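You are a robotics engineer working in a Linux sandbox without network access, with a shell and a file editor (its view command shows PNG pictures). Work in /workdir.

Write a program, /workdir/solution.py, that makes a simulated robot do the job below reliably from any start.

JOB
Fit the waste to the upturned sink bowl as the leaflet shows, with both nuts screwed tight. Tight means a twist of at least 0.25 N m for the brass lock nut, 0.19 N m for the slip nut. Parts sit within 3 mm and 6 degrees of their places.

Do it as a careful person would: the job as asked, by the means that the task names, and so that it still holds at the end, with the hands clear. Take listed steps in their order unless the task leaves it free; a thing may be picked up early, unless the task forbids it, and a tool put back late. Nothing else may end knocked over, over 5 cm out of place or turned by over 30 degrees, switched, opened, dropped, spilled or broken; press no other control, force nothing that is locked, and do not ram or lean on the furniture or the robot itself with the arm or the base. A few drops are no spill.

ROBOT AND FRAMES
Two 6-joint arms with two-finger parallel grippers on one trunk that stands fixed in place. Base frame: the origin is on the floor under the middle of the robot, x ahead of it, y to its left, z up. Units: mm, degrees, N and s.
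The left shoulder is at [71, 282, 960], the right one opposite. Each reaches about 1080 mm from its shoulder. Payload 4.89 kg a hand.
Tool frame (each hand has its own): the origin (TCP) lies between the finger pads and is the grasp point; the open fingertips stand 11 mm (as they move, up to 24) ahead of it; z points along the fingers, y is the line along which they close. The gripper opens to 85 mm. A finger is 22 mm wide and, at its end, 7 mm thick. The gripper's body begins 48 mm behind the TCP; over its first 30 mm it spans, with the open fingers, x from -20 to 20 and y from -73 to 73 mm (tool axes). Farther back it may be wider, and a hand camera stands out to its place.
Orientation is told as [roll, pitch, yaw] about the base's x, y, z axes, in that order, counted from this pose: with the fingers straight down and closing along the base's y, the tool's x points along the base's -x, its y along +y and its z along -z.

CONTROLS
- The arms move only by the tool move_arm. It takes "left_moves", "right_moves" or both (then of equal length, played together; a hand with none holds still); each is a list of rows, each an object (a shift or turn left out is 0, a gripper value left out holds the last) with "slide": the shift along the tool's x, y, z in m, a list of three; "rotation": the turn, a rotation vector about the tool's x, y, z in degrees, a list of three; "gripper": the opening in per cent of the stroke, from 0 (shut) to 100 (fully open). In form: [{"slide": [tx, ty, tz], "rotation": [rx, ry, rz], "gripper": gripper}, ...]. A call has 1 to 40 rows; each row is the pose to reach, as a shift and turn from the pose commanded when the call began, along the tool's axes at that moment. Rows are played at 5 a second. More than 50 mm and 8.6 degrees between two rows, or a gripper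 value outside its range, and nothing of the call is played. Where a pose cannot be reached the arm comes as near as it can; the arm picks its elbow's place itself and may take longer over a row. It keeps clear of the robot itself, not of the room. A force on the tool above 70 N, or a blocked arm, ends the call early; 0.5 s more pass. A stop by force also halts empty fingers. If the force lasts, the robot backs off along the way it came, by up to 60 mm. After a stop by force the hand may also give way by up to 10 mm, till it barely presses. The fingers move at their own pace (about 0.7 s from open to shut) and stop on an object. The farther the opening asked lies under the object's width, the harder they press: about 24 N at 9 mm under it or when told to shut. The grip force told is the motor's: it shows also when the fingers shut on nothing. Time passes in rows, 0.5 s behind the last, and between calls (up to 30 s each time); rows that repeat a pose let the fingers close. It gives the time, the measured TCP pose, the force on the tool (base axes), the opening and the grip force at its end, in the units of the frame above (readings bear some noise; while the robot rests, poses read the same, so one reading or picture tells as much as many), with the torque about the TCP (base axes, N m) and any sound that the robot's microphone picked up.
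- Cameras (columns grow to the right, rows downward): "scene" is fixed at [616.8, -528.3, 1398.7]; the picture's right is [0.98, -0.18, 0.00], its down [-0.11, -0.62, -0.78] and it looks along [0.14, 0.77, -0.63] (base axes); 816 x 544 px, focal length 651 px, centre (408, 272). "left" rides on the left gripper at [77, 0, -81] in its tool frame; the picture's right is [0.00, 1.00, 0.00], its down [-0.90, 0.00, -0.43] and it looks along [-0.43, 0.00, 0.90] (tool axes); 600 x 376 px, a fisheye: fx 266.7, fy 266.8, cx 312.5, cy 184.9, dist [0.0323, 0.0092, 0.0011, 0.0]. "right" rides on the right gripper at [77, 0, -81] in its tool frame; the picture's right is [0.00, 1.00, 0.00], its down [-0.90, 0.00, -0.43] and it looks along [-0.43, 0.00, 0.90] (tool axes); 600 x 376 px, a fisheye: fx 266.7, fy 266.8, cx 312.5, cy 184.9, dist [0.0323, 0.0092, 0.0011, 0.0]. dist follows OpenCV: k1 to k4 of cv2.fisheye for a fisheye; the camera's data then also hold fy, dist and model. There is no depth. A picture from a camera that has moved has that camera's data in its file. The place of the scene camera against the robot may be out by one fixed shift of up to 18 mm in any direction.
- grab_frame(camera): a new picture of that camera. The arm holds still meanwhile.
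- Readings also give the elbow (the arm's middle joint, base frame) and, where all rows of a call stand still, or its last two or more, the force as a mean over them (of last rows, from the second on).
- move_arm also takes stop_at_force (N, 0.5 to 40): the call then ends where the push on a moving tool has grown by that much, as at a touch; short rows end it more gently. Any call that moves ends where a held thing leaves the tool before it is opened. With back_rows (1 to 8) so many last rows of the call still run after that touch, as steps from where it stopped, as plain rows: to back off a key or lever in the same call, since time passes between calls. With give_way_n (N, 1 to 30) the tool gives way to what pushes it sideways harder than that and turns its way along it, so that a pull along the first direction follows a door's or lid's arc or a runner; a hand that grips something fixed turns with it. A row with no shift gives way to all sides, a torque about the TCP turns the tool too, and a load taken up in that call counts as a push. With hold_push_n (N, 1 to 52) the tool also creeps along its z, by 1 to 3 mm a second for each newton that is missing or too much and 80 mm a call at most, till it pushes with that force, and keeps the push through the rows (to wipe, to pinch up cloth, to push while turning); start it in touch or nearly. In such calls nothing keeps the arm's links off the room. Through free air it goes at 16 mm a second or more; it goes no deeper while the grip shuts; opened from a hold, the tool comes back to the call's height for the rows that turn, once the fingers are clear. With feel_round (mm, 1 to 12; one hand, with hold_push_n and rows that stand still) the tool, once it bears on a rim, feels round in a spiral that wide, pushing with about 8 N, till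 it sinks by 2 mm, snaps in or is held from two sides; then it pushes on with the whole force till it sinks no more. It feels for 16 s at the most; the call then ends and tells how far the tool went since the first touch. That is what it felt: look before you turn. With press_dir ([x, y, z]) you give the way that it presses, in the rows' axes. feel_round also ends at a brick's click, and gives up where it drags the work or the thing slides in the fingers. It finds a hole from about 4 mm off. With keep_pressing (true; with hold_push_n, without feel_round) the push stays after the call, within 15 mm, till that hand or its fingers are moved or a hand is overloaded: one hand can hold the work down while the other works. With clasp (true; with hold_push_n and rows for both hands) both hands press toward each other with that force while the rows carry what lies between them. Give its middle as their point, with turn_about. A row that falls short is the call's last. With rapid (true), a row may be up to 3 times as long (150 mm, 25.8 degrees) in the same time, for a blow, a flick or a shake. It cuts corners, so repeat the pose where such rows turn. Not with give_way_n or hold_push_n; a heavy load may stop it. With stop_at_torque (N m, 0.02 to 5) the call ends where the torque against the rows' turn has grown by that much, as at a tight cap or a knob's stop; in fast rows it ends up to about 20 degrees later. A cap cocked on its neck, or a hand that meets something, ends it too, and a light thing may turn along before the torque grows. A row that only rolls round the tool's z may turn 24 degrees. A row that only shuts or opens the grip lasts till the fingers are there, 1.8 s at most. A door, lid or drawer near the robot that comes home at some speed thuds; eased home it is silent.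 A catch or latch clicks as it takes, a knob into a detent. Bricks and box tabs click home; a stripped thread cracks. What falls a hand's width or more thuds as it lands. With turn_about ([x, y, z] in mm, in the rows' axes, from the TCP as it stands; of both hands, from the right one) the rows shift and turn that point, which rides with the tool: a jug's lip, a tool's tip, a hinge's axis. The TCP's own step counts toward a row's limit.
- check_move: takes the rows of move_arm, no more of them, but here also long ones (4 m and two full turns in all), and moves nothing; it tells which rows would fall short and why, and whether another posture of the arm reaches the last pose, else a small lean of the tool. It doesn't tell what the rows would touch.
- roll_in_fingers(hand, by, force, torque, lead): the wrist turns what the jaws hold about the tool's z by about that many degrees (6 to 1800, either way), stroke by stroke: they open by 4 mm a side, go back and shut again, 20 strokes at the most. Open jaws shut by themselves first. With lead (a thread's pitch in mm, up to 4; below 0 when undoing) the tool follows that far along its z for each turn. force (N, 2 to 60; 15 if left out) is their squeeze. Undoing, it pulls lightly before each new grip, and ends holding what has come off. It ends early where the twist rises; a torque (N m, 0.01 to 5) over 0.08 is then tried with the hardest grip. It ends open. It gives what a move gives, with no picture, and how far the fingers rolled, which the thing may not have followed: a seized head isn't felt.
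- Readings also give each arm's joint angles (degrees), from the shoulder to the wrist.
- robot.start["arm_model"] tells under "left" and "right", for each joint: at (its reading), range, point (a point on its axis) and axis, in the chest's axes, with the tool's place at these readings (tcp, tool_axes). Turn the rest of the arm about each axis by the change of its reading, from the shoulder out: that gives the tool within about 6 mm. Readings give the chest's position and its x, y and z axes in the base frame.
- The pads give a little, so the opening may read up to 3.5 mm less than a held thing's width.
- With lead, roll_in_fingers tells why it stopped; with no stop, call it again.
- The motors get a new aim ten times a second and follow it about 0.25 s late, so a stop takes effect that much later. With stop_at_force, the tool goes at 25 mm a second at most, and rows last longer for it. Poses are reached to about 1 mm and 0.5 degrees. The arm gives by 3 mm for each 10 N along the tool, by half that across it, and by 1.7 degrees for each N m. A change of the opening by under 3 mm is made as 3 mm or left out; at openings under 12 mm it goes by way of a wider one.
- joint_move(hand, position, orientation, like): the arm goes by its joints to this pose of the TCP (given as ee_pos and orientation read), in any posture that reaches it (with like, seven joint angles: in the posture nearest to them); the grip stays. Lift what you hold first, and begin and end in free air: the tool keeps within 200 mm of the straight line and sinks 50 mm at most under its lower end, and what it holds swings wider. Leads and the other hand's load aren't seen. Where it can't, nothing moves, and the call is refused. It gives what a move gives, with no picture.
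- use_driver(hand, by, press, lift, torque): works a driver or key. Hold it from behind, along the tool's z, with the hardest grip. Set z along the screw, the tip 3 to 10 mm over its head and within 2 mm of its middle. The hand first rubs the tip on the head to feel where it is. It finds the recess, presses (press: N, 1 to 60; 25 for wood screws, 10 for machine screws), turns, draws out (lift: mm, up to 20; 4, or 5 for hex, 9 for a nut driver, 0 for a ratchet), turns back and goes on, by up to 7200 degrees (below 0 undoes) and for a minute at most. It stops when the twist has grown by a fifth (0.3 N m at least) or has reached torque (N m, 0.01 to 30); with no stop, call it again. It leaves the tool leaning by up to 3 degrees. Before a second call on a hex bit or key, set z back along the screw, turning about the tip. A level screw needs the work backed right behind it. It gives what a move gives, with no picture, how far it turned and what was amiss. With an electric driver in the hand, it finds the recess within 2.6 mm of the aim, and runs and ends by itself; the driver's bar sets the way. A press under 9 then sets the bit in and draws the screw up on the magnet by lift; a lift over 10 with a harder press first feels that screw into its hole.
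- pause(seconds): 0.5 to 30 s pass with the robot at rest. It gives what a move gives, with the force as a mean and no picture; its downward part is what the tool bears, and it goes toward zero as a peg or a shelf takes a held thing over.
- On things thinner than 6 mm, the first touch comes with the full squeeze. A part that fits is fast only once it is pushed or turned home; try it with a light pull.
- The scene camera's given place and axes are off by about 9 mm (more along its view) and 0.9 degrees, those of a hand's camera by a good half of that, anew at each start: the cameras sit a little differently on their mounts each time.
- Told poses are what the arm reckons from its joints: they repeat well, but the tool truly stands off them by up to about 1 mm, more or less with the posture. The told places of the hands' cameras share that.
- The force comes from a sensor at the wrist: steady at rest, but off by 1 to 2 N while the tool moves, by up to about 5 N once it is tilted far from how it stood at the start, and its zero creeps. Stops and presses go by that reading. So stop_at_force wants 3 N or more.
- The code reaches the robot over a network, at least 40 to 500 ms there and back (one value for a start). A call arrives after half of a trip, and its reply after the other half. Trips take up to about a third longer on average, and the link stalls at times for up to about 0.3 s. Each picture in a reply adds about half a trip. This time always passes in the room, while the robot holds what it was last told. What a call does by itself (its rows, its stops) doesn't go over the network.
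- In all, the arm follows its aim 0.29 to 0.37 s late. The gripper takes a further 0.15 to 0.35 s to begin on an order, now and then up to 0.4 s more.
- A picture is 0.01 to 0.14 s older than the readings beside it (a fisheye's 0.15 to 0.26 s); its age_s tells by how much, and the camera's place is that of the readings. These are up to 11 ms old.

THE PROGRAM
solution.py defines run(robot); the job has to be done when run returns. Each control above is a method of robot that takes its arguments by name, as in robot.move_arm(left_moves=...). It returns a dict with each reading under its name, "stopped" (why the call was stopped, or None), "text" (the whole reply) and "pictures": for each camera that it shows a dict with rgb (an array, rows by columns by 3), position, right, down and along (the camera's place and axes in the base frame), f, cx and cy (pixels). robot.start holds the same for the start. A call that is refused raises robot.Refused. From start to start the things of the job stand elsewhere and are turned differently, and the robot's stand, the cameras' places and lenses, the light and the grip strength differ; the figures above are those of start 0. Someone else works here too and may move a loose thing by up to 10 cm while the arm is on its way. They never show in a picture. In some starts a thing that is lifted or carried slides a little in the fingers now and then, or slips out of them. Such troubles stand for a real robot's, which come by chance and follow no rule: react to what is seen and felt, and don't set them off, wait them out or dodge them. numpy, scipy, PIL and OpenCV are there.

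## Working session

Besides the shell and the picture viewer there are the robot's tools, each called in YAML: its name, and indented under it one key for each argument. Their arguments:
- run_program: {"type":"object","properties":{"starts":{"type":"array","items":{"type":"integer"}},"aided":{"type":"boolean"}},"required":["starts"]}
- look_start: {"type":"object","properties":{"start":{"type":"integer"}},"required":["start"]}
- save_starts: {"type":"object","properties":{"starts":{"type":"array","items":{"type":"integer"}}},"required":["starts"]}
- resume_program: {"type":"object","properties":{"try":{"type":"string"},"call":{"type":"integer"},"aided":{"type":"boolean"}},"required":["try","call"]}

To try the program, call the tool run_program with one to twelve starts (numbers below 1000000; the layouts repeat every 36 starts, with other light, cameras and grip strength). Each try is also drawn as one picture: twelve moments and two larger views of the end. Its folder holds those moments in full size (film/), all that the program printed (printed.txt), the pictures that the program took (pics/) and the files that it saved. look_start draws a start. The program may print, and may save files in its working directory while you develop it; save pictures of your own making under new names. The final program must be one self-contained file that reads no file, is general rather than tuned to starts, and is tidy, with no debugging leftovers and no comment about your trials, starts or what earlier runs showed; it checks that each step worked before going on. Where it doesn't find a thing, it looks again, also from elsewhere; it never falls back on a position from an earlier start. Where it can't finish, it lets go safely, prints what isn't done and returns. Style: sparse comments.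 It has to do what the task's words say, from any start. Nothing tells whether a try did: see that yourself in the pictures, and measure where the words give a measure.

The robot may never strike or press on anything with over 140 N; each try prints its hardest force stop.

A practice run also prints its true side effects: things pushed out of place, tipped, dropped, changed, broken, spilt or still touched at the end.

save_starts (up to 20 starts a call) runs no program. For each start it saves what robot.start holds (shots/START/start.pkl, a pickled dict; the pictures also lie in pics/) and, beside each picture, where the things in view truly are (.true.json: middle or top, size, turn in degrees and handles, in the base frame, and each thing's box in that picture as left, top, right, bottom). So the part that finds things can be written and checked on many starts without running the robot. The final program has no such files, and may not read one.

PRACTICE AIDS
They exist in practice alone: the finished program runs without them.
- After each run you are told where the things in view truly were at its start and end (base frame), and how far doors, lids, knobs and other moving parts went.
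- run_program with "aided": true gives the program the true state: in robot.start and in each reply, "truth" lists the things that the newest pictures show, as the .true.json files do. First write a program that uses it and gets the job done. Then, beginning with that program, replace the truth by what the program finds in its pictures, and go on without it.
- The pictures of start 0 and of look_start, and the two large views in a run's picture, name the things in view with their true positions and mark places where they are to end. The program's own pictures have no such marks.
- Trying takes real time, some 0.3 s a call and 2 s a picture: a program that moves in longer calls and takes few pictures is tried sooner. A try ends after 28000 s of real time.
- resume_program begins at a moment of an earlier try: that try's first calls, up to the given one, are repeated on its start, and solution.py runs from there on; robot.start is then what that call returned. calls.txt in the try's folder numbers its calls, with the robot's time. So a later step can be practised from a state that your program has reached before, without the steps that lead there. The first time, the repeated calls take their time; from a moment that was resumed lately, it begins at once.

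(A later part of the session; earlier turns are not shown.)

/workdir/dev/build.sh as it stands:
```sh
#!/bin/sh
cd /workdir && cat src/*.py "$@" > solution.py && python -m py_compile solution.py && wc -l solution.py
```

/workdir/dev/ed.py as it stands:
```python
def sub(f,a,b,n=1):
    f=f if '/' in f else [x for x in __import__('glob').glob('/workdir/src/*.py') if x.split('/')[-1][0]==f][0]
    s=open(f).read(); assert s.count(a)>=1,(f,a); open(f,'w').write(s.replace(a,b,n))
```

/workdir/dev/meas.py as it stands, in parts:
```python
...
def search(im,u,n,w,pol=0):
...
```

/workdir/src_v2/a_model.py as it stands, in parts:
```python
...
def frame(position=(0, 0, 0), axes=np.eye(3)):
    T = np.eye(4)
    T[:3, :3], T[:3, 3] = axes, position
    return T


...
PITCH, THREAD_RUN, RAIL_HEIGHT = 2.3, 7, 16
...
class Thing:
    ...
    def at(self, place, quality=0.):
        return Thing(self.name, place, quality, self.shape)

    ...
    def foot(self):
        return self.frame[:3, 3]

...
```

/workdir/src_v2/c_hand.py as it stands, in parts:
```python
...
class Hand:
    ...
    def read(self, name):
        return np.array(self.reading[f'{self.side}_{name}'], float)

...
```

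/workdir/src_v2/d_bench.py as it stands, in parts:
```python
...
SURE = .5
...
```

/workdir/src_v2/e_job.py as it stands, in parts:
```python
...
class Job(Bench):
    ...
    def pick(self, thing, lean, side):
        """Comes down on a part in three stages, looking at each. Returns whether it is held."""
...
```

```bash
cd /workdir && cat src/c_hand.py src/d_bench.py
```

```text
# The arms

class Setback(Exception):
    """A step went wrong and may be tried again."""


def persist(step, *arguments):
    """Gives a step three tries."""
    for _ in range(2):
        try:
            return step(*arguments)
        except Setback as setback:
            print(f'Trying again: {setback}.')
    return step(*arguments)


class Hand:
    SIDE_OFFSET, LINKS, WRIST, TOOL = 134, 817, 100, 242

    def __init__(self, robot, side):
        self.robot, self.side, self.sign = robot, side, 1 if side == 'left' else -1
        self.reading = robot.start
        self.base = np.add(robot.start['chest position'], robot.start['arm_model'][side]['point'][0])
        self.aim = np.zeros(6)
        self.aim = self.pose
        self.camera, self.held = Camera(), None
        self.mount = inv(tool_frame(self.aim)) @ told_frame(robot.start['pictures'][side])

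    def read(self, name):
        return np.array(self.reading[f'{self.side}_{name}'], float)

    @property
    def pose(self):
        pose = np.r_[self.read('ee_pos'), self.read('orientation')]
        pose[5] = self.aim[5] + wrapped(pose[5] - self.aim[5])
        return pose

    @property
    def width(self):
        return float(self.read('width'))

    @property
    def twist(self):
        return self.read('ft_torque')[2]

    def outward(self, point):
        """The heading of the arm's plane when the hand is over point."""
        offset = (point - self.base)[:2]
        return heading(offset) + self.sign * np.degrees(np.arcsin(self.SIDE_OFFSET / max(norm(offset), 200)))

    def wrist(self, T):
        """The middles of the wrist's joints and of the forearm's end, and the reach to spare."""
        last = T[:3, 3] - self.TOOL * T[:3, 2]
        across = toward(self.outward(last) + 90)
        middle = last - self.WRIST * unit(np.cross(T[:3, 2], across))
        first = middle + self.sign * self.SIDE_OFFSET * across
        joints = [last, middle, (middle + first) / 2, first, first + 90 * unit(self.base - first)]
        return np.array(joints), self.LINKS - norm(first - self.base)

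    def pose_for(self, T):
        """The pose of a tool frame, with the yaw counted from the middle of the wrist's range."""
        pose, middle = tool_pose(T), self.outward(T[:3, 3])
        return np.r_[pose[:5], middle + wrapped(pose[5] - middle)]

    def spare(self, pose):
        return self.wrist(tool_frame(pose))[1]

    def reaches(self, pose, spare=10):
        return self.spare(pose) > spare and abs(pose[5] - self.outward(pose[:3])) < 165 - abs(pose[4]) / 3

    def stretched(self, pose):
        """The pose with the fingers leaning outward, or else drawn in, as far as it takes to reach it."""
        pose = np.array(pose, float)
        for _ in range(300):
            if self.spare(pose) > 4:
                break
            T = nudge([0, 0, 0, *toward(self.outward(pose[:3]) - 90)]) @ tool_frame(pose)
            if T[:3, 2] @ toward(self.outward(pose[:3])) < .6:
                pose[3:] += wrapped(tool_pose(T)[3:] - pose[3:])
            else:
                pose[:2] += 4 * unit((self.base - pose[:3])[:2])
        return pose

    def path(self, goals, speed, turn=8):
        poses, last = [], self.aim
        for goal in goals:
            *shift, roll, pitch, yaw = abs(goal - last)
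            rows = max(norm(shift) * 5 / speed, np.hypot(pitch, roll + yaw) / turn, 1)
            poses += list(np.linspace(last, goal, int(np.ceil(rows)) + 1)[1:])
            last = goal
        return poses

    def play(self, poses, width=None, **options):
        """Plays the poses as rows. Returns whether the last was reached without a stop."""
        while poses:
            count = 40 if len(poses) > 42 else len(poses) if len(poses) <= 40 else 37
            now, poses = poses[:count], poses[count:]
            steps = [inv(tool_frame(self.aim)) @ tool_frame(pose) for pose in now]
            grip = {} if width is None else {'gripper': float(np.clip(width / .85, 0, 100))}
            rows = [{'slide': (T[:3, 3] / 1000).round(6).tolist(), **grip,
                     'rotation': Rotation.from_matrix(T[:3, :3]).as_rotvec(degrees=True).round(4).tolist()} for T in steps]
            try:
                self.reading = self.robot.move_arm(**{f'{self.side}_moves': rows}, **options)
            except self.robot.Refused as refusal:
                raise Setback(f'a move was refused ({refusal})')
            if self.reading['stopped']:
                line = np.vstack([np.linspace(a, b, 40) for a, b in zip([self.aim] + now, now)])
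                misses = line - self.pose
                misses[:, 5] = wrapped(misses[:, 5])
                self.aim = line[norm(misses, axis=1).argmin()]
                if self.held and 'left the tool' in self.reading['stopped']:
                    self.let_go(PARTS[self.held.name].opening)
                    raise Setback('the part slipped out of the fingers')
                return False
            self.aim = now[-1]
        return True

    def go(self, *goals, speed=200, width=None):
        """Moves through free air, and makes up for any drift between the commanded and the tracked pose."""
        for _ in range(3):
            poses = self.path(map(self.stretched, self.path(goals, speed)), 1.2 * speed, 8.5)
            if not self.play(poses + poses[-1:] * 2, width):
                raise Setback(f'the {self.side} arm was stopped on its way')
            if abs(self.pose - self.aim).max() < 1.3:
                return
            if norm(self.read('wrist_force')) > 8:
                break
            self.aim, goals = self.pose, goals[-1:]
        raise Setback(f'the {self.side} arm falls short')

    def feel(self, goal, force, speed=25):
        """Moves toward goal. Returns whether a push of that force ended the move."""
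        poses = self.path([goal], speed)
        return not self.play(poses + poses[-1:] * 2, stop_at_force=force)

    def feel_round(self, force):
        """Pushes straight down on a rim, feeling round for the hole."""
        self.play([self.aim] * 2, hold_push_n=force, feel_round=3.5, press_dir=(-tool_frame(self.aim)[2, :3]).tolist())
        self.aim = self.pose

    def grip(self, width):
        self.play([self.aim] * 3, width)

    def let_go(self, opening):
        self.held = None
        self.grip(opening)

    def seize(self, width, squeeze):
        """Shuts the fingers on something of that width. Returns whether it is between them."""
        self.grip(width - squeeze)
        return abs(self.width - width) < 3.3 and self.read('gripper_force') > 5

    def shot(self, picture=None):
        picture = picture or self.robot.grab_frame(camera=self.side)['pictures'][self.side]
        return Shot(picture, self.camera, told_frame(picture) @ inv(self.mount), self.width)

    def viewpoint(self, target, distance, lean=0, turn=0, ahead=12):
        """A pose that shows target at that distance from the camera, so many degrees ahead of the fingers' line."""
        ray = np.array([-np.sin(np.radians(ahead)), 0, np.cos(np.radians(ahead))])
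        for pitch in range(-lean, -41, -2):
            pose = np.array([0, 0, 0, 0, pitch, heading(target - self.base) + turn])
            pose[:3] = target - apply(tool_frame(pose), self.mount[:3, 3] + distance * ray)
            if self.reaches(pose):
                break
        return self.stretched(pose)


# Knowing the bench

SURE = .5


class Bench:
    """What stands where, and how the hands get about and look at it."""

    def __init__(self, robot):
        self.robot = robot
        self.hands = [Hand(robot, 'right'), Hand(robot, 'left')]
        self.scene = Camera()
        self.hand, self.bowl, self.leaflet = self.hands[0], None, None
        self.loose, self.homes, self.overview, self.fitted = {}, {}, {}, []

    @property
    def level(self):
        return self.bowl.foot[2]

    def things(self, but=None):
        return [thing for thing in [self.bowl, *self.loose.values()] if thing and thing.name != but]

    def room(self, hand, pose, width, but=None):
        """The least gap between the hand, with its wrist and what it holds, and the bench with the things on it."""
        if self.bowl is None:
            return 40
        T, pieces = tool_frame(pose), gripper(round(width)) + ([hand.held.skin] if hand.held else [])
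        joints = np.vstack([hand.wrist(T)[0], T[:3, 3] - 160 * T[:3, 2]])
        points = np.vstack([joints, apply(T, np.vstack(pieces))])
        gaps = [points[:, 2] - self.level] + [thing.distance(points) for thing in self.things(but)]
        gaps[0][len(joints):][:2 * len(pieces[0])] += 20
        if self.leaflet is not None:
            gaps.append(leaflet_distance(self.leaflet, points))
        gaps = np.min(gaps, 0)
        return min(2 * (gaps[:len(joints)].min() - 60), gaps.min(), 40)

    def parking(self, hand):
        return np.r_[hand.base + [330, 0, 140], 0, 0, 0]

    def use(self, hand):
        for other in self.hands:
            if other is not hand and norm(other.aim - self.parking(other)) > 5:
                self.hand = other
                self.travel(self.parking(other))
        self.hand = hand

    def nearest(self, point):
        return min(self.hands, key=lambda hand: norm(point - hand.base))

    def travel(self, goal, width=None):
        """Up, across and down; a part is carried no higher than it takes to pass over things."""
        hand = self.hand
        widest = max(hand.width, width or 0)
        wanted = min(18, self.room(hand, goal, widest) - 1)
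        way = [hand.aim] + hand.path([goal], 80)
        levels = (min if hand.held else max)(hand.aim[2], goal[2]) + np.arange(0, 330, 10)

        def lifted(pose, z):
            return hand.stretched(raised(pose, z - pose[2]))

        needs = [next((z for z in levels if self.room(hand, lifted(pose, z), widest) >= wanted), levels[-1]) for pose in way]
        needs = np.max([[hand.aim[2]] + needs[:-1], needs, needs[1:] + [goal[2]]], 0)
        if hand.held:
            arch = np.minimum(np.maximum.accumulate(needs), np.maximum.accumulate(needs[::-1])[::-1])
            hand.go(*map(lifted, way, arch), goal, speed=100)
        else:
            hand.go(lifted(hand.aim, needs.max()), lifted(goal, needs.max()), goal, width=width)

    def view(self, target, distance, width=85, **how):
        self.travel(self.hand.viewpoint(target, distance, **how), width)
        return self.hand.shot()

    def two_views(self, target, distance, ahead=20, lean=0):
        turns = sorted((-35, 35), key=lambda turn: abs(heading(target - self.hand.base) + turn - self.hand.aim[5]))
        return [self.view(target, distance, turn=turn, ahead=ahead, lean=lean) for turn in turns]

    def spot_bowl(self, shots, centre, span):
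        best = Thing(BOWL, frame(), shape=assembly(self.fitted))
        for shot in shots:
            known = shot.camera.wood
            for guess in Plan(shot, centre, span, 3).guesses(best, 4):
                shot.camera.wood = wood_tone([shot], guess) if known is None else known
                best = max(best, refine([shot], guess, (10, 10, 10, 0, 0), search=(15, 15, 15)), key=quality)
            shot.camera.wood = known
        return best

    def find_bowl(self):
        pictures, ahead = self.robot.start['pictures'], np.array([750., 0, 740])
        shots = [Shot(pictures['scene'], self.scene)] + [hand.shot(pictures[hand.side]) for hand in self.hands]
        for hand, across in [(hand, across) for across in (100, 350) for hand in self.hands] + [(None, 0)]:
            bowl = self.spot_bowl(shots, ahead, 750)
            if bowl.quality > SURE:
                return bowl
            if hand:
                self.use(hand)
                self.travel(np.array([560, hand.sign * across, 1090, 0, -20, 0]))
                shots = [hand.shot(), Shot(self.robot.grab_frame(camera='scene')['pictures']['scene'], self.scene)]
        raise Setback('the bowl is not to be seen')

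    def discover(self, shots, names, centre, span):
        """Looks for upright things in each picture, and keeps those that all pictures agree on."""
        candidates, found = defaultdict(list), []
        for rise, shot in product((0, RAIL_HEIGHT) if {SEAL, FIBRE} & set(names) else (0,), shots):
            plan = Plan(shot, [*centre[:2], self.level + rise], span)
            for name in names:
                if not rise or name in (SEAL, FIBRE):
                    candidates[name, rise] += plan.guesses(Thing(name, frame()), 4)
        for guesses in candidates.values():
            votes = {guess: sum(other.quality for other in guesses if norm(other.foot - guess.foot) < 7) for guess in guesses}
            for _ in range(3):
                if guesses:
                    guess = max(guesses, key=lambda guess: votes[guess] + guess.quality)
                    guesses = [other for other in guesses if norm(other.foot - guess.foot) > 15]
                    steep = [shot for shot in shots if unit(shot.eye - guess.foot)[2] > .55]
                    thing = refine(steep, guess, (3, 3, 1, 0, 0), self.things(guess.name), (4, 4, 0))
                    found.append((thing.quality + .05 * min(votes[guess], 2), thing))
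        kept = []
        for _, thing in sorted(found, key=lambda pair: -pair[0]):
            if thing.quality > SURE - .1 and not any(
                    thing.name == other.name or norm((thing.foot - other.foot)[:2]) < max(thing.shape.radius, other.shape.radius)
                    for other in kept + self.things()):
                kept.append(thing)
        return kept

    def survey(self):
        self.bowl, pictures = self.find_bowl(), []
        for hand in self.hands:
            self.use(hand)
            self.overview[hand] = [
                (self.view(self.bowl.foot, distance, width, turn=turn * hand.sign, ahead=ahead), hand.aim, width)
                for distance, width, turn, ahead in ((370, 34, 25, 15), (410, 59, -25, 17), (440, 85, 0, 21))]
            shots = [shot for shot, *_ in self.overview[hand]]
            calibrate(hand.camera, shots)
            bowl = self.spot_bowl(shots[:2], self.bowl.foot, 260)
            if bowl.quality < SURE:
                raise Setback('the bowl is not where it seemed to be')
            self.bowl = calibrate(hand.camera, shots, bowl)
            hand.camera.wood = wood_tone(shots, self.bowl)
            pictures += shots
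        self.leaflet = find_leaflet(pictures, self.bowl)
        self.loose = {thing.name: thing for thing in self.discover(pictures, [*PARTS, GASKET, GUARD], self.bowl.foot, 560)}
        self.homes = {name: thing.foot for name, thing in self.loose.items() if name in PARTS}

    def locate_bowl(self):
        """Measures the work from close by, with the hand in use."""
        for _ in range(3):
            shots = self.two_views(self.bowl.top, 160, lean=18)
            bowl = refine(shots, self.bowl, (3, 3, 2, 0, 0), self.things(BOWL), (10, 10, 0))
            if bowl.quality > SURE - .1:
                self.bowl = bowl
                return shots
            bowl = self.spot_bowl(self.two_views(self.bowl.foot, 420), self.bowl.foot, 320)
            if bowl.quality > SURE - .1:
                self.bowl = bowl.at(frame([*bowl.foot[:2], self.bowl.foot[2]]))
        raise Setback('the bowl cannot be measured')

    def inspect(self, name, height=None):
        """Measures a part on the waste, at about that height if one is known. Returns None if it is not seen there."""
        shots, part = self.locate_bowl(), PARTS[name]
        under = [Thing(BOWL, self.bowl.frame, shape=assembly([other for other in self.fitted if other != name]))]
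        if name == SLIP:
            # The pipe mirrors the nut, so that only the nut's outer edges show.
            shape = Shape(SHAPES[SLIP].section, [], SHAPES[SLIP].band, WHITE, SHAPES[SLIP].flats)
            heights = [height] if height else part.seat + THREAD_RUN * np.array([0, .5, 1])
            thing = max((refine(shots, Thing(SLIP, self.bowl.frame @ frame([0, 0, z]), shape=shape), [.5] * 5, under, (1, 1, 1))
                         for z in heights), key=quality)
            return thing if thing.quality > SURE - (.15 if height else .03) else None
        if height:
            thing = refine(shots, resting(name, self.bowl.foot + [0, 0, height]), (1.5, 1.5, 3, 3, 3), under, (1.5, 1.5, 5))
            if thing.quality > SURE + .1:
                return thing
        spots = [self.bowl.foot + [0, 0, z] for z in np.arange(part.seat + 2, part.entry + 5, 8)]
        guesses = [resting(name, spot) for spot in spots]
        for turn in range(0, 360, 20):
            if part.aside:
                guesses += [resting(name, spots[tilt < 10] - tilt ** 2 / 150 * toward(turn), turn, tilt) for tilt in part.tilts[1:]]
            else:
                guesses += [resting(name, spot, turn, 18) for spot in spots]
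        thing = best_fit(shots, guesses, lattice([4, 4, 6], 2), under)
        return thing if thing.quality > SURE + (-.1 if part.aside else .1) else None

    def identify(self, name, spot):
        """Looks at a spot from close by for the part, in any attitude."""
        self.use(self.hand if norm(spot - self.hand.base) < 900 else self.nearest(spot))
        shots = self.two_views(spot, 250, 24)
        guesses = [resting(name, np.r_[spot[:2], self.level], turn, tilt)
                   for tilt in PARTS[name].tilts for turn in range(0, 360, 15 if tilt % 180 else 360)]
        floors = [0, 8, RAIL_HEIGHT] + [64, 70] * int(norm((spot - self.bowl.foot)[:2]) < 110)
        shifts = np.vstack([lattice([10, 10, 0], 1) * (3.5 if PARTS[name].aside else 2.5) + [0, 0, z] for z in floors])
        return best_fit(shots, guesses, shifts, self.things())

    def likely_spots(self, name):
        """What looks like the part or has changed since the survey; then what looks like it from further places."""
        pairs, centre = [], self.bowl.foot
        for hand in sorted(self.hands, key=lambda hand: hand is not self.hand):
            self.use(hand)
            for before, pose, width in self.overview[hand]:
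                self.travel(pose, width)
                pairs.append((before, hand.shot()))
            yield from (thing.middle for thing in self.discover([now for _, now in pairs], [name], centre, 560))
            yield from novelties(pairs, SHAPES[name], self.bowl, self.things())
        for place in [self.homes.get(name, centre)] + [centre + 210 * toward(heading(centre) + angle) for angle in (-100, 180, 100)]:
            self.use(self.nearest(place))
            yield from (thing.middle for thing in self.discover(self.two_views(place, 330, 17), [name], place, 300))

    def find(self, name):
        for spot in self.likely_spots(name):
            thing = self.identify(name, spot)
            if thing.quality > SURE + .05:
                self.loose[name] = thing
                return thing
        raise Setback(f'the {name} is not to be found')
```

```bash
cd /workdir && cat src/e_job.py; cat dev/hook.py
```

```text
# The job

def workable(pose):
    return abs(pose[3]) < 25 and -40 < pose[4] < 62


class Job(Bench):
    def __init__(self, robot):
        super().__init__(robot)
        self.origin = self.axis = self.measured_by = None

    def grasp(self, hand, thing, lean=0, side=1):
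        """The pose that grips a part with the fingers closing along its y, leaning by so much against its axis."""
        part = PARTS[thing.name]
        corner = abs(toward(lean)) @ [8, 11, 0]
        height = part.low + max(8, corner - (4.5 if part.aside else 0))
        # The washer's spigot is short, so it is taken near the pads' lower corner, and they come down on its flange.
        ahead = np.clip(lean / 3, -3.5, 3.5) if thing.name == WASHER else 0
        pad = [ahead, side * part.aside, height if abs(lean) <= 90 else thing.shape.height - height]
        pose = hand.pose_for(thing.frame @ tool_frame([*pad, 0, -lean, 0]) @ frame([0, 0, 8 - tip(part.width)]))
        return raised(pose, max(0, self.level + (-1.5 if part.aside else 1.5) - self.tips_height(pose, part.width)))

    def tips_height(self, pose, width):
        return apply(tool_frame(pose), np.vstack(gripper(round(width))[:2]))[:, 2].min()

    def holding_over(self, hand, held, axis, height):
        """A pose in which a held part stands upright on a vertical axis, its foot at that height."""
        foot = np.r_[axis, self.level + PARTS[held.name].entry + 20]
        poses = [hand.pose_for(frame(foot) @ spin(heading(foot - hand.base) + turn) @ inv(held.frame)) for turn in (0, 20, -20, 35, -35)]
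        return raised(max(poses, key=lambda pose: min(hand.spare(pose), 12)), self.level + height - foot[2])

    def free_place(self, hand, held, near, tilt):
        """Where the hand can set the held part down at that tilt: on one of the spots where parts lay at first."""
        part = PARTS[held.name]
        spots = [spot for name, spot in self.homes.items() if PARTS[name].aside == part.aside]
        for spot in sorted(spots, key=lambda spot: norm(spot - near)):
            for turn in sorted(range(-165, 181, 15), key=abs):
                thing = resting(held.name, spot, heading(spot - hand.base) + turn, tilt)
                pose = hand.pose_for(thing.frame @ inv(held.frame))
                if (workable(pose) and hand.reaches(raised(pose, 45)) and self.room(hand, pose, part.opening, held.name) > 7
                        and min(other.distance(thing.skin).min() for other in self.things(held.name)) > 18):
                    return thing

    def grasp_options(self, thing):
        part, askew = PARTS[thing.name], thing.tilt > 25
        angles = np.arange(0, 360, thing.shape.period or 10) + (0 if thing.shape.period else heading(thing.frame[2]))
        on_rails = part.aside and {SEAL, FIBRE} <= set(self.homes) and thing.foot[2] > self.level + RAIL_HEIGHT - 4
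        for hand, other in (self.hands, self.hands[::-1]):
            if norm((thing.foot - self.parking(other)[:3])[:2]) < 280:
                continue
            for turned in (thing.at(thing.frame @ spin(angle)) for angle in angles):
                if abs(turned.frame[2, 1]) > .3:
                    continue
                for lean, side in product(range(-150, 151, 5) if askew else range(-9, 37, 3), (1, -1) if part.aside else (1,)):
                    pose = self.grasp(hand, turned, lean, side)
                    cost = (max(abs(lean), abs(pose[4])) + abs(pose[3]) + abs(pose[5] - heading(thing.foot - hand.base)) / 15
                            + 2 * (hand is not self.hand) + norm(thing.foot - hand.base) / 200)
                    if on_rails:
                        cost += max(0, abs(wrapped(pose[5] - heading(self.homes[FIBRE] - self.homes[SEAL]), 180)) - 12)
                    if workable(pose):
                        yield cost, hand, pose, turned, lean, side

    def choose_grasp(self, thing):
        """The best way to take a part, and where to set it down if it cannot go on the work from that grip."""
        part, best, least, stops = PARTS[thing.name], None, np.inf, {}
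        for cost, hand, pose, turned, lean, side in sorted(self.grasp_options(thing), key=lambda option: option[0]):
            if cost >= least:
                break
            if not hand.reaches(raised(pose, 45)):
                continue
            held, stop = thing.at(inv(tool_frame(pose)) @ turned.frame), None
            if not (-15 <= lean <= 36 and hand.reaches(self.holding_over(hand, held, self.bowl.foot[:2], part.entry + 20))):
                for tilt in [0] + [tilt for tilt in part.tilts if 85 < tilt < 95 < thing.tilt + 20]:
                    cost += 100
                    key = hand, lean, side, tilt
                    if cost < least and key not in stops:
                        stops[key] = self.free_place(hand, held, thing.foot if thing.tilt > 25 else self.bowl.foot, tilt)
                    stop = stops.get(key)
                    if stop:
                        break
                else:
                    continue
            room = cost < least and min(self.room(hand, raised(pose, up), part.opening, thing.name) for up in (0, 20))
            cost += 1.5 * max(0, 14 - room)
            if room > 1 and cost < least:
                best, least = (hand, turned, lean, side, stop), cost
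        if best is None:
            del self.loose[thing.name]
            raise Setback(f'no hand can get at the {thing.name}')
        return best

    def pick(self, thing, lean, side):
        """Comes down on a part in three stages, looking at each. Returns whether it is held."""
        hand, name, part = self.hand, thing.name, PARTS[thing.name]
        clear = thing.skin[:, 2].max() - self.tips_height(self.grasp(hand, thing, lean, side), part.width)
        upright, shots = thing.tilt < 4, []
        doubt = (3, 3, .5, 0, 0) if upright else (3, 3, 2, .5, .5)
        for up in (clear + 60, clear + 12, 0):
            pose = self.grasp(hand, thing, lean, side)
            if up > clear + 12:
                self.travel(raised(pose, up), 85)
                del self.loose[name]
            elif up:
                hand.grip(part.opening)
                hand.go(raised(pose, up), speed=120)
            elif hand.feel(pose, 4, 12 if name == WASHER else 25) and not part.aside:
                hand.go(raised(hand.aim, tip(part.width) - tip(part.opening)))
            shots.append(hand.shot())
            seen = refine(shots[-1:], thing, doubt, self.things(), (9, 9, 0) if up and upright else (3, 3, 0))
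            self.note(seen)
            if seen.quality < SURE - .05 or not up and max(norm(seen.foot - thing.foot), hand.aim[2] - pose[2] - 4) > 2.5:
                return False
            shots = shots[-1:] if norm(seen.foot - thing.foot) > 1.5 else shots
            thing = refine(shots, seen.at(frame([0, 0, thing.foot[2] - seen.foot[2]]) @ seen.frame), doubt, self.things())
        if not hand.seize(part.width, 6 if name == SEAL else 4):
            hand.grip(part.opening)
            return False
        hand.held, self.origin = thing.at(inv(shots[-1].tool) @ thing.frame), thing
        hand.held.frame[1, 3] = -side * part.aside
        hand.go(raised(hand.aim, 30), speed=50)
        return True

    def set_down(self, thing):
        hand = self.hand
        pose = hand.pose_for(thing.frame @ inv(hand.held.frame))
        self.travel(raised(pose, 25))
        hand.feel(raised(pose, -1), 4, 15)
        hand.let_go(PARTS[thing.name].opening)
        self.loose[thing.name] = thing
        hand.go(raised(hand.aim, 40), speed=80)

    def fetch(self, name):
        """Takes a part so that it can go on the work, standing it up first if it has fallen over."""
        for _ in range(7):
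            hand, thing, lean, side, stop = self.choose_grasp(self.loose.get(name) or self.find(name))
            self.use(hand)
            if not stop and self.measured_by is not hand:
                self.aim_at_work()
            if self.pick(thing, lean, side):
                if not stop:
                    return
                self.set_down(stop)
            else:
                self.withdraw()
        raise Setback(f'the {name} cannot be gripped')

    def note(self, *a):
        pass

    def check_held(self):
        """Measures how the part sits in the fingers, and makes sure that the work has stayed put."""
        hand, name = self.hand, self.hand.held.name
        if abs(hand.width - PARTS[name].width) > 5 or hand.read('gripper_force') < 5:
            raise Setback(f'the {name} has shifted in the fingers')
        shot = hand.shot()
        expected = shot.tool @ hand.held.frame
        seen = refine([shot], Thing(name, expected), (1, .3, .1, .1, .1))
        pad = shot.tool @ frame([0, 0, tip(hand.width) - 8])
        swings = lattice([24 if PARTS[name].aside else 0, 24, 0], 8.)
        slid = best_fit([shot], [Thing(name, pad @ nudge([0, 0, 0, *swing]) @ inv(pad) @ expected) for swing in swings],
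                        lattice([10, 0, 10], 1.5) @ pad[:3, :3].T, ())
        self.note(seen, slid, (inv(expected) @ seen.frame)[:3, 3], (inv(expected) @ slid.frame)[:3, 3])
        if slid.quality > seen.quality + .08 or norm(seen.foot - expected[:3, 3]) > 1:
            seen = slid
        if seen.quality < SURE - .1:
            raise Setback(f'the {name} does not sit right in the fingers')
        hand.held = Thing(name, inv(shot.tool) @ seen.frame, seen.quality)
        bowl = refine([shot], self.bowl, (3, 3, 0, 0, 0), self.things(BOWL) + [seen], (6, 6, 0))
        self.note(bowl, bowl.foot - self.bowl.foot)
        if bowl.quality < SURE - .15 or norm(bowl.foot - self.bowl.foot) > 3:
            raise Setback('the bowl has moved')

    def aim_at_work(self, last=None):
        """Finds the line on which the next part has to go down, from the part fitted last if that bears it."""
        if self.fitted[-1:] in ([WASHER], [PIPE]):
            self.axis = (last or self.inspect(self.fitted[-1], PARTS[self.fitted[-1]].seat) or self.bowl).top[:2]
        else:
            last or self.locate_bowl()
            self.axis = self.bowl.top[:2]
        self.measured_by = self.hand

    def held_height(self):
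        return apply(tool_frame(self.hand.pose), self.hand.held.foot)[2] - self.level

    def place(self, name):
        """Lowers the held part onto the work by feel; where it catches, tries again a little aside."""
        hand, part, offset = self.hand, PARTS[name], 0
        pushed = name in (CUP, WASHER, PIPE)

        def at(height):
            return self.holding_over(hand, hand.held, self.axis + offset, height)

        self.travel(at(part.entry + 20))
        for attempt in range(8):
            self.check_held()
            offset = toward(137.5 * attempt)[:2] * 1.1 * attempt ** .5
            hand.go(at(part.entry + 4), speed=60)
            end = at(part.rest - 1)
            if part.aside:
                # The gripped side goes lower, since it is the last to fall free.
                ring = tool_frame(end) @ hand.held.frame
                end = hand.pose_for(ring @ nudge([0, 0, 1, 7 * np.sign(hand.held.foot[1]), 0, 0]) @ inv(hand.held.frame))
            if not hand.feel(at(max(part.rest, part.entry - 20)), 3.5, 25 if part.aside else 8):
                hand.feel(end, 3.5)
            self.note(self.held_height())
            if name in (WASHER, PIPE) and abs(self.held_height() - part.entry - 1) < 2.5:
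                hand.feel_round(10)
                self.note('round', self.held_height())
            if pushed and self.held_height() < part.entry - 1.5:
                hand.feel(at(part.seat - 4), 12, 8)
            if self.held_height() < part.rest + (2 if pushed else 1.5 if name == LOCK else 12):
                return hand.let_go(part.width + 6 if part.aside else part.opening)
            hand.go(raised(hand.aim, part.entry + 12 - self.held_height()), speed=40)
        raise Setback(f'the {name} does not go on')

    def press(self, turn, radius, height, force):
        """Presses down with the shut fingertips beside the waste, so many degrees round from the arm's side of it."""
        hand = self.hand
        outward = heading(self.bowl.foot - hand.base)
        point = self.bowl.foot - radius * toward(outward + turn) + [0, 0, height]
        for lean in range(0, 30, 2):
            axes = nudge([0, 0, 0, *(-lean * toward(outward + 90))]) @ tool_frame([0, 0, 0, 0, 0, outward + turn])
            pose = hand.pose_for(frame(point) @ axes @ frame([0, 0, -tip(0)]))
            if hand.reaches(raised(pose, 110 - height), 9):
                break
        self.travel(raised(pose, 110 - height), 0)
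        hand.feel(pose, force)

    def press_ring(self, ring, force):
        """Eases a ring off the waste's shoulder if it hangs there; else walks it down, a little at a time on three sides."""
        hand = self.hand
        outward = heading(self.bowl.foot - hand.base)
        high = np.clip(wrapped(heading(ring.frame[:3, 2]) - outward), -135, 135)
        start, end = ring.top[2] - self.level, PARTS[ring.name].seat + ring.shape.height

        def rise():
            hand.go(raised(hand.aim, self.level + 110 + tip(0) - hand.aim[2]))

        if ring.tilt > 6 and ring.foot[2] - self.level + .75 * ring.tilt > 86:
            self.press(high, 51, 85, force)
            hand.play(hand.path([hand.aim - np.r_[4 * toward(outward + high)[:2], 2, 0, 0, 0]], 5))
            return rise()
        turns = sorted([-115, 0, 115], key=lambda turn: abs(wrapped(turn - high)))
        for height in [*np.linspace(start, end, int(abs(start - end) / 8) + 2)[1:-1], end - .3 * force - 2]:
            for turn in turns:
                self.press(turn, 56, height, force)
                rise()

    def screw(self, nut):
        """Runs a nut down stroke by stroke and tightens it. Returns its height, going by the turns."""
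        hand, name, part = self.hand, nut.name, PARTS[nut.name]
        centre, outward = self.bowl.foot, heading(self.bowl.foot - hand.base)
        height, facing = nut.foot[2] - self.level, heading(nut.frame[:3, 0])

        def gripping(yaw, lean):
            pose = self.grasp(hand, resting(name, centre + [0, 0, max(height, part.seat) + .5], yaw), lean)
            return raised(pose, max(0, self.bowl.top[2] - 44.5 + .3 * lean - pose[2]))

        lean, sweep = next(((lean, sweep) for lean, sweep in [(0, 120), (3, 120), (6, 120), (9, 120)] + [(a, 60) for a in range(9, 30, 3)]
                            if all(hand.reaches(gripping(outward + s * (sweep / 2 + 30), lean), 6) for s in (1, -1))), (30, 60))
        for stroke in range(int(8 * 360 / sweep)):
            yaw = outward + sweep / 2
            start = gripping(yaw + wrapped(facing - yaw, nut.shape.period), lean)
            if stroke:
                back = np.linspace(hand.aim[5] - start[5], 0, int(abs(hand.aim[5] - start[5]) / 8) + 2)
                hand.go(*[swung(start, centre, angle) for angle in back[1:]])
            else:
                self.travel(raised(start, 70 if name == SLIP else 35), part.opening)
                if hand.feel(start, 5):
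                    raise Setback(f'the fingers cannot get round the {name}')
            idle = hand.twist
            if not hand.seize(part.width, 12):
                hand.grip(part.opening)
                raise Setback(f'the {name} is not between the fingers')
            arc = [raised(swung(start, centre, -angle), -.8 - PITCH * angle / 360) for angle in np.linspace(0, sweep, int(sweep / 7.5) + 1)]
            free = hand.play(arc + arc[-1:], stop_at_torque=.15)
            turned = start[5] - hand.aim[5]
            height -= PITCH * turned / 360
            tight = (not free or hand.twist - idle > .1) and self.tighten(TIGHT[name], idle)
            facing = hand.aim[5]
            hand.grip(part.opening)
            if tight:
                return max(height, part.seat)
        raise Setback(f'the {name} does not get tight')

    def tighten(self, needed, idle):
        """Turns on in small steps, bearing down so that the bowl does not turn along, till the twist is ample."""
        hand = self.hand
        start, twists = hand.aim, [0] * 4
        for angle in range(3, 43, 3):
            pose = swung(start, self.bowl.foot, -angle)
            hand.play([raised(pose, -3.5)] * 3)
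            twists.append((hand.twist - idle) / needed)
            level = np.mean(twists[-2:])
            if level > 1.7 or 1.35 < level < np.mean(twists[-5:-3]) + .1:
                break
        hand.play([pose] * 2)
        return level > 1.3

    def withdraw(self):
        """Puts back what the hand still holds, and lifts the hand clear."""
        hand = self.hand
        if hand.held:
            self.set_down(self.origin)
        if self.bowl:
            near = [thing.top[2] for thing in self.things() if norm((thing.foot - hand.aim[:3])[:2]) < 90]
            hand.go(raised(hand.aim, max(0, max(near + [self.level + 65]) + 45 - hand.aim[2])), speed=100)

    def review(self, name, height):
        self.withdraw()
        if name in (SEAL, FIBRE, LOCK, SLIP) and norm((self.bowl.foot - self.hand.base)[:2]) > 830:
            self.use(self.nearest(self.bowl.foot))
        return self.inspect(name, height)

    def is_home(self, thing, slack):
        offset = thing.foot - self.bowl.foot
        return abs(offset[2] - PARTS[thing.name].seat) < slack and norm(offset[:2]) < 2.7 and thing.tilt < 1.7 * slack

    def fit(self, name):
        """Gets a part home, going by where it is seen after each step."""
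        part, thing, presses, setbacks = PARTS[name], None, 0, []
        for _ in range(12):
            done, height = name not in TIGHT, None
            try:
                if thing and name in TIGHT and thing.foot[2] - self.level < part.rest + 3 and thing.tilt < 8:
                    height, done = self.screw(thing), True
                elif thing and part.aside and thing.tilt < 25:
                    self.press_ring(thing, min(18 + 4 * presses, 30) if name == SEAL else 10)
                    presses += 1
                else:
                    if thing:
                        self.loose[name] = thing
                    self.fetch(name)
                    self.place(name)
                    height = None if part.aside else part.seat + THREAD_RUN * (name in TIGHT)
            except Setback as setback:
                setbacks.append(str(setback))
                if setbacks.count(str(setback)) == 5:
                    raise
                print(f'Trying again: {setback}.')
            thing = persist(self.review, name, height)
            if thing and done and self.is_home(thing, 1.6 if name == SEAL and presses < 3 else 3.5 if name in TIGHT else 2.6):
                self.fitted.append(name)
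                self.loose.pop(name, None)
                self.bowl.shape = assembly(self.fitted)
                return self.aim_at_work(thing)
            self.measured_by = None
        raise Setback(f'the {name} does not go home')

    def stand_clear(self):
        self.withdraw()
        for hand in self.hands:
            self.use(hand)


def run(robot):
    job = Job(robot)
    try:
        persist(job.survey)
        for name in PARTS:
            job.fit(name)
    except Setback as setback:
        print(f'Stopped because {setback}. Not fitted: {", ".join(name for name in PARTS if name not in job.fitted)}.')
    try:
        persist(job.stand_clear)
    except Setback as setback:
        print(f'The hands may not be clear, because {setback}.')

import pickle, time, traceback
np.set_printoptions(precision=2,suppress=True,linewidth=220)
TN={BOWL:'upturned sink bowl',LOCK:'brass lock nut',GASKET:'chamber gasket'}
class Dev:
    T={}; shots=[]; f=None; clock=0; calls=0
def log(*a):
    if Dev.f is None: Dev.f=open('dev.txt','w')
    print(f'[{Dev.calls} {Dev.clock:.0f}s p{len(Dev.shots)}]',*a,file=Dev.f,flush=True)
def err(t):
    if t is None: return 'None'
    u=Dev.T.get(TN.get(t.name,t.name))
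    return f'{t.name} q{t.quality:.2f} foot {t.foot} tilt {t.tilt:.1f}'+(f' | err {((t.middle if t.name!=BOWL else t.foot+[0,0,71])-u["centre"]).round(1)} true z {u["foot_top_z"][0]:.0f} tilt {u["tilt"]} yaw {u["yaw"]:.0f}' if u else '')
class Proxy:
    def __init__(s,r): s.r=r; s.start=r.start; s.Refused=r.Refused; Dev.T.update({t['name']:t for t in r.start.get('truth',[])})
    def __getattr__(s,n):
        def f(**kw):
            r=getattr(s.r,n)(**kw); Dev.calls+=1; Dev.clock=r.get('clock',Dev.clock)
            if n=='grab_frame': Dev.T.update({t['name']:t for t in r.get('truth',[])})
            if n=='move_arm':
                h='left' if 'left_moves' in kw else 'right'
                log('    .',h[0],len(kw[h+'_moves']),{k:v for k,v in kw.items() if 'moves' not in k} or '',r[h+'_ee_pos'],r[h+'_orientation'],'F',r.get(h+'_mean force',r[h+'_wrist_force']),'T',r[h+'_ft_torque'],'w',r[h+'_width'],'g',r[h+'_gripper_force'],(r['stopped'] or '')[:90],r.get('heard',''),'REACH' if 'out of reach' in r['text'] else '')
            return r
        return f
_shot=Hand.shot
def shot(self,picture=None):
    s=_shot(self,picture); Dev.shots.append(dict(side=self.side,pic=dict(s.lens,rgb=cv2.imencode('.png',s.lens['rgb'])[1]),tool=s.tool,width=s.width,truth=dict(Dev.T),call=Dev.calls)); return s
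Hand.shot=shot
def wrap(name):
    f=getattr(Job,name)
    def g(self,*a,**k):
        if name not in 'locate_bowl inspect choose_grasp check_held spot_bowl'.split(): log('>',name,[x if isinstance(x,str) else x.name for x in a if isinstance(x,(str,Thing))])
        t0=time.process_time()
        try: r=f(self,*a,**k)
        except Setback as e: log('<',name,'SETBACK',e); raise
        if isinstance(r,Thing): log('<',name,err(r),f'{time.process_time()-t0:.0f}s')
        elif name=='choose_grasp': log('<',name,r[0].side,'pose',self.grasp(*r[:4]).round(0),'lean',r[2],'stop',r[4] and (r[4].foot.round(0),round(r[4].tilt)),f'{time.process_time()-t0:.1f}s')
        elif name=='locate_bowl': log('<',name,err(self.bowl))
        elif r is not None and name!='discover': log('<',name,r)
        if name=='survey':
            log('    leaflet',apply(inv(self.leaflet),self.bowl.foot),heading(self.leaflet[:3,0]))
            for t in self.loose.values(): log('   ',err(t))
        if name=='check_held': log('    held',err(Thing(self.hand.held.name,Dev.shots[-1]['tool']@self.hand.held.frame,self.hand.held.quality)),'in tool',self.hand.held.foot)
        return r
    setattr(Job,name,g)
for n in 'find_bowl spot_bowl discover survey find choose_grasp pick check_held place lower_ring insert press_ring screw inspect locate_bowl set_down fit recover search_fallen tighten identify'.split():
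    if hasattr(Job,n): wrap(n)
_init=Job.__init__
def init(self,robot): _init(self,robot); Dev.job=self
Job.__init__=init
_run=run
def run(robot):
    t=time.time()
    try: _run(Proxy(robot))
    except Exception as e: log(traceback.format_exc()); print('CRASH',repr(e)[:100])
    finally:
        log('real',round(time.time()-t),'cpu',round(time.process_time()),'MB',__import__('resource').getrusage(0).ru_maxrss//1024)
        j=Dev.job
        pickle.dump(dict(log=Dev.shots,truth=Dev.T,cams={h.side:(h.camera.error,h.camera.wood) for h in j.hands},bowl=j.bowl and j.bowl.frame),open('log.pkl','wb'))
Job.note=lambda self,*a: log('    note',*[err(x)+';' if isinstance(x,Thing) else x for x in a])
```

```bash
cd /workdir && cat dev/ed.py dev/sum.py dev/margins.py; ls runs | tail -12; df -h . | tail -1
```

```text
def sub(f,a,b,n=1):
    f=f if '/' in f else [x for x in __import__('glob').glob('/workdir/src/*.py') if x.split('/')[-1][0]==f][0]
    s=open(f).read(); assert s.count(a)>=1,(f,a); open(f,'w').write(s.replace(a,b,n))
# one line per run: truth check of the end state, times, events
import sys,glob,re,pickle,numpy as np
Z={'rubber seal':66,'fibre ring':69,'pressure cup':91.5,'brass lock nut':118,'flanged washer':143.5,'tail pipe':177,'slip nut':142}
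for pre in sys.argv[1:]:
  for d in sorted(glob.glob(f'/workdir/runs/{pre}*')):
    try: txt=open(d+'/dev.txt').read(); T=pickle.load(open(d+'/log.pkl','rb'))['truth']
    except Exception: print(d,'no log'); continue
    s=d.split('_start')[1]
    if T:
        b=np.array(T['upturned sink bowl']['centre'])-[0,0,71]
        e=[(np.linalg.norm(T[n]['centre']-b-[0,0,z]),min(T[n]['tilt'],180-T[n]['tilt']),n) for n,z in Z.items() if n in T]
        s+=f" worst {max(e)[0]:.1f}mm {max(e)[2][:5]} tilt {max(x[1] for x in e)} flipped {[n for n in Z if n in T and T[n]['tilt']>90] or ''}"
    t=[int(m[1]) for m in re.finditer(r' (\d+)s p\d+\] (> fit|real)',txt)]
    ev={k:txt.count(v) for k,v in dict(slip='left the tool',miss='pick False',press='> press_ring',held='    held',find='> find [',reach='REACH',tight='> tighten').items()}
    tw=[max([float(x) for x in re.findall(r'T \[[^,]*,[^,]*, ([^\]]*)\]',m)]) for m in re.findall(r'> tighten.*?< tighten',txt,re.S)]
    print(s,np.diff([0]+t).tolist(),' '.join(f'{k}{v}' for k,v in ev.items() if v),tw,txt.strip().split('real')[-1][:30])
import re,glob,sys,collections
Q=collections.defaultdict(list)
for pre in sys.argv[1:]:
  for f in sorted(glob.glob(f'runs/{pre}*/dev.txt')):
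    run=f.split('/')[1].replace('_start','/'); stage=None; L=open(f).read().split('\n')
    for i,l in enumerate(L):
        if '> pick' in l: stage=0
        if '< pick' in l: stage=None
        m=re.search(r'note (\w+ \w+) q([\d.]+)',l)
        if m and stage is not None:
            Q['pick%d'%stage,m[1]].append((float(m[2]),run)); stage+=1
            g=re.search(r' w ([\d.]+) g ([\d.]+)',L[i+1])
            if stage==3 and g: Q['grip',m[1]].append((float(g[2]),run))
        elif m and m[1]=='sink bowl': Q['heldbowl',m[1]].append((float(m[2]),run))
        m=re.search(r'(held|< inspect|< locate_bowl|\]    ) (\w+ \w+) q([\d.]+)',l)
        if m: Q[m[1].strip('<] ') or 'survey',m[2]].append((float(m[3]),run))
for k in sorted(set(k[0] for k in Q)):
    print(k,'|',' ; '.join(f"{n.split()[0][:4]} {min(v)[1]}:"+','.join(str(x[0]).lstrip('0') for x in sorted(v)[:3]) for (kk,n),v in sorted(Q.items()) if kk==k))
023_start48
024_start33
024_start44
024_start48
025_start11
025_start45
025_start48
025_start51
025_start52
025_start56
025_start61
025_start67
/dev/vda        252G  4.3G   77G   6% /
```

```bash
cd /workdir && python - <<'E'
import re,glob,collections,numpy as np
Z=collections.defaultdict(list)
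for f in sorted(glob.glob('runs/02[345]*/dev.txt')):
    L=open(f).read().split('\n')
    for l in L:
        m=re.search(r'\]     (\w+ \w+) q([\d.]+) foot \[([^\]]*)\].*err \[([^\]]*)\]',l)
        if m: Z[m[1]].append(float(m[4].split()[2]))
        m=re.search(r'< locate_bowl (\w+ \w+) q([\d.]+) foot \[([^\]]*)\].*err \[([^\]]*)\]',l)
        if m: Z['locate'].append(float(m[4].split()[2]))
for k,v in Z.items(): print(k,len(v),np.round([np.mean(v),np.std(v),min(v),max(v)],2))
E
```

```text
green gasket 17 [-7.24  0.65 -8.5  -6.  ]
slip nut 19 [ 1.27  1.16 -1.1   4.2 ]
lock nut 19 [ 1.27  0.97 -0.9   3.3 ]
pressure cup 19 [ 0.94  1.15 -0.8   3.1 ]
fibre ring 19 [ 0.26  0.8  -1.2   2.  ]
flanged washer 19 [ 0.4   1.43 -1.7   4.6 ]
rubber seal 19 [ 0.23  0.66 -1.2   1.4 ]
tail pipe 19 [ 0.44  0.99 -1.3   2.6 ]
locate 246 [-0.03  0.63 -1.5   2.7 ]
splash guard 7 [-7.4   0.78 -8.7  -6.3 ]
```

```bash
cd /workdir && python - <<'E'
exec(open('dev/ed.py').read())
sub('d','''        return thing if thing.quality > SURE + (-.1 if part.aside else .1) else None
''','''        sunk = thing.foot[2] - self.level < part.seat - 3.5
        return thing if thing.quality > SURE + (-.1 if part.aside else .1) and not sunk else None
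''')
sub('d','''    def things(self, but=None):''','''    def settled(self, thing):
        """An upright part put level with the bench or the rails, if it is seen at about their height."""
        sink = min((thing.foot[2] - self.level - floor for floor in (0, RAIL_HEIGHT)), key=abs)
        return thing.at(frame([0, 0, -sink]) @ thing.frame) if thing.tilt < 4 and abs(sink) < 5 else thing

    def things(self, but=None):''')
sub('e','''            if self.pick(thing, lean, side):''','''            if self.pick(self.settled(thing), lean, side):''')
E
dev/build.sh dev/hook.py
```

```text
1389 solution.py
```

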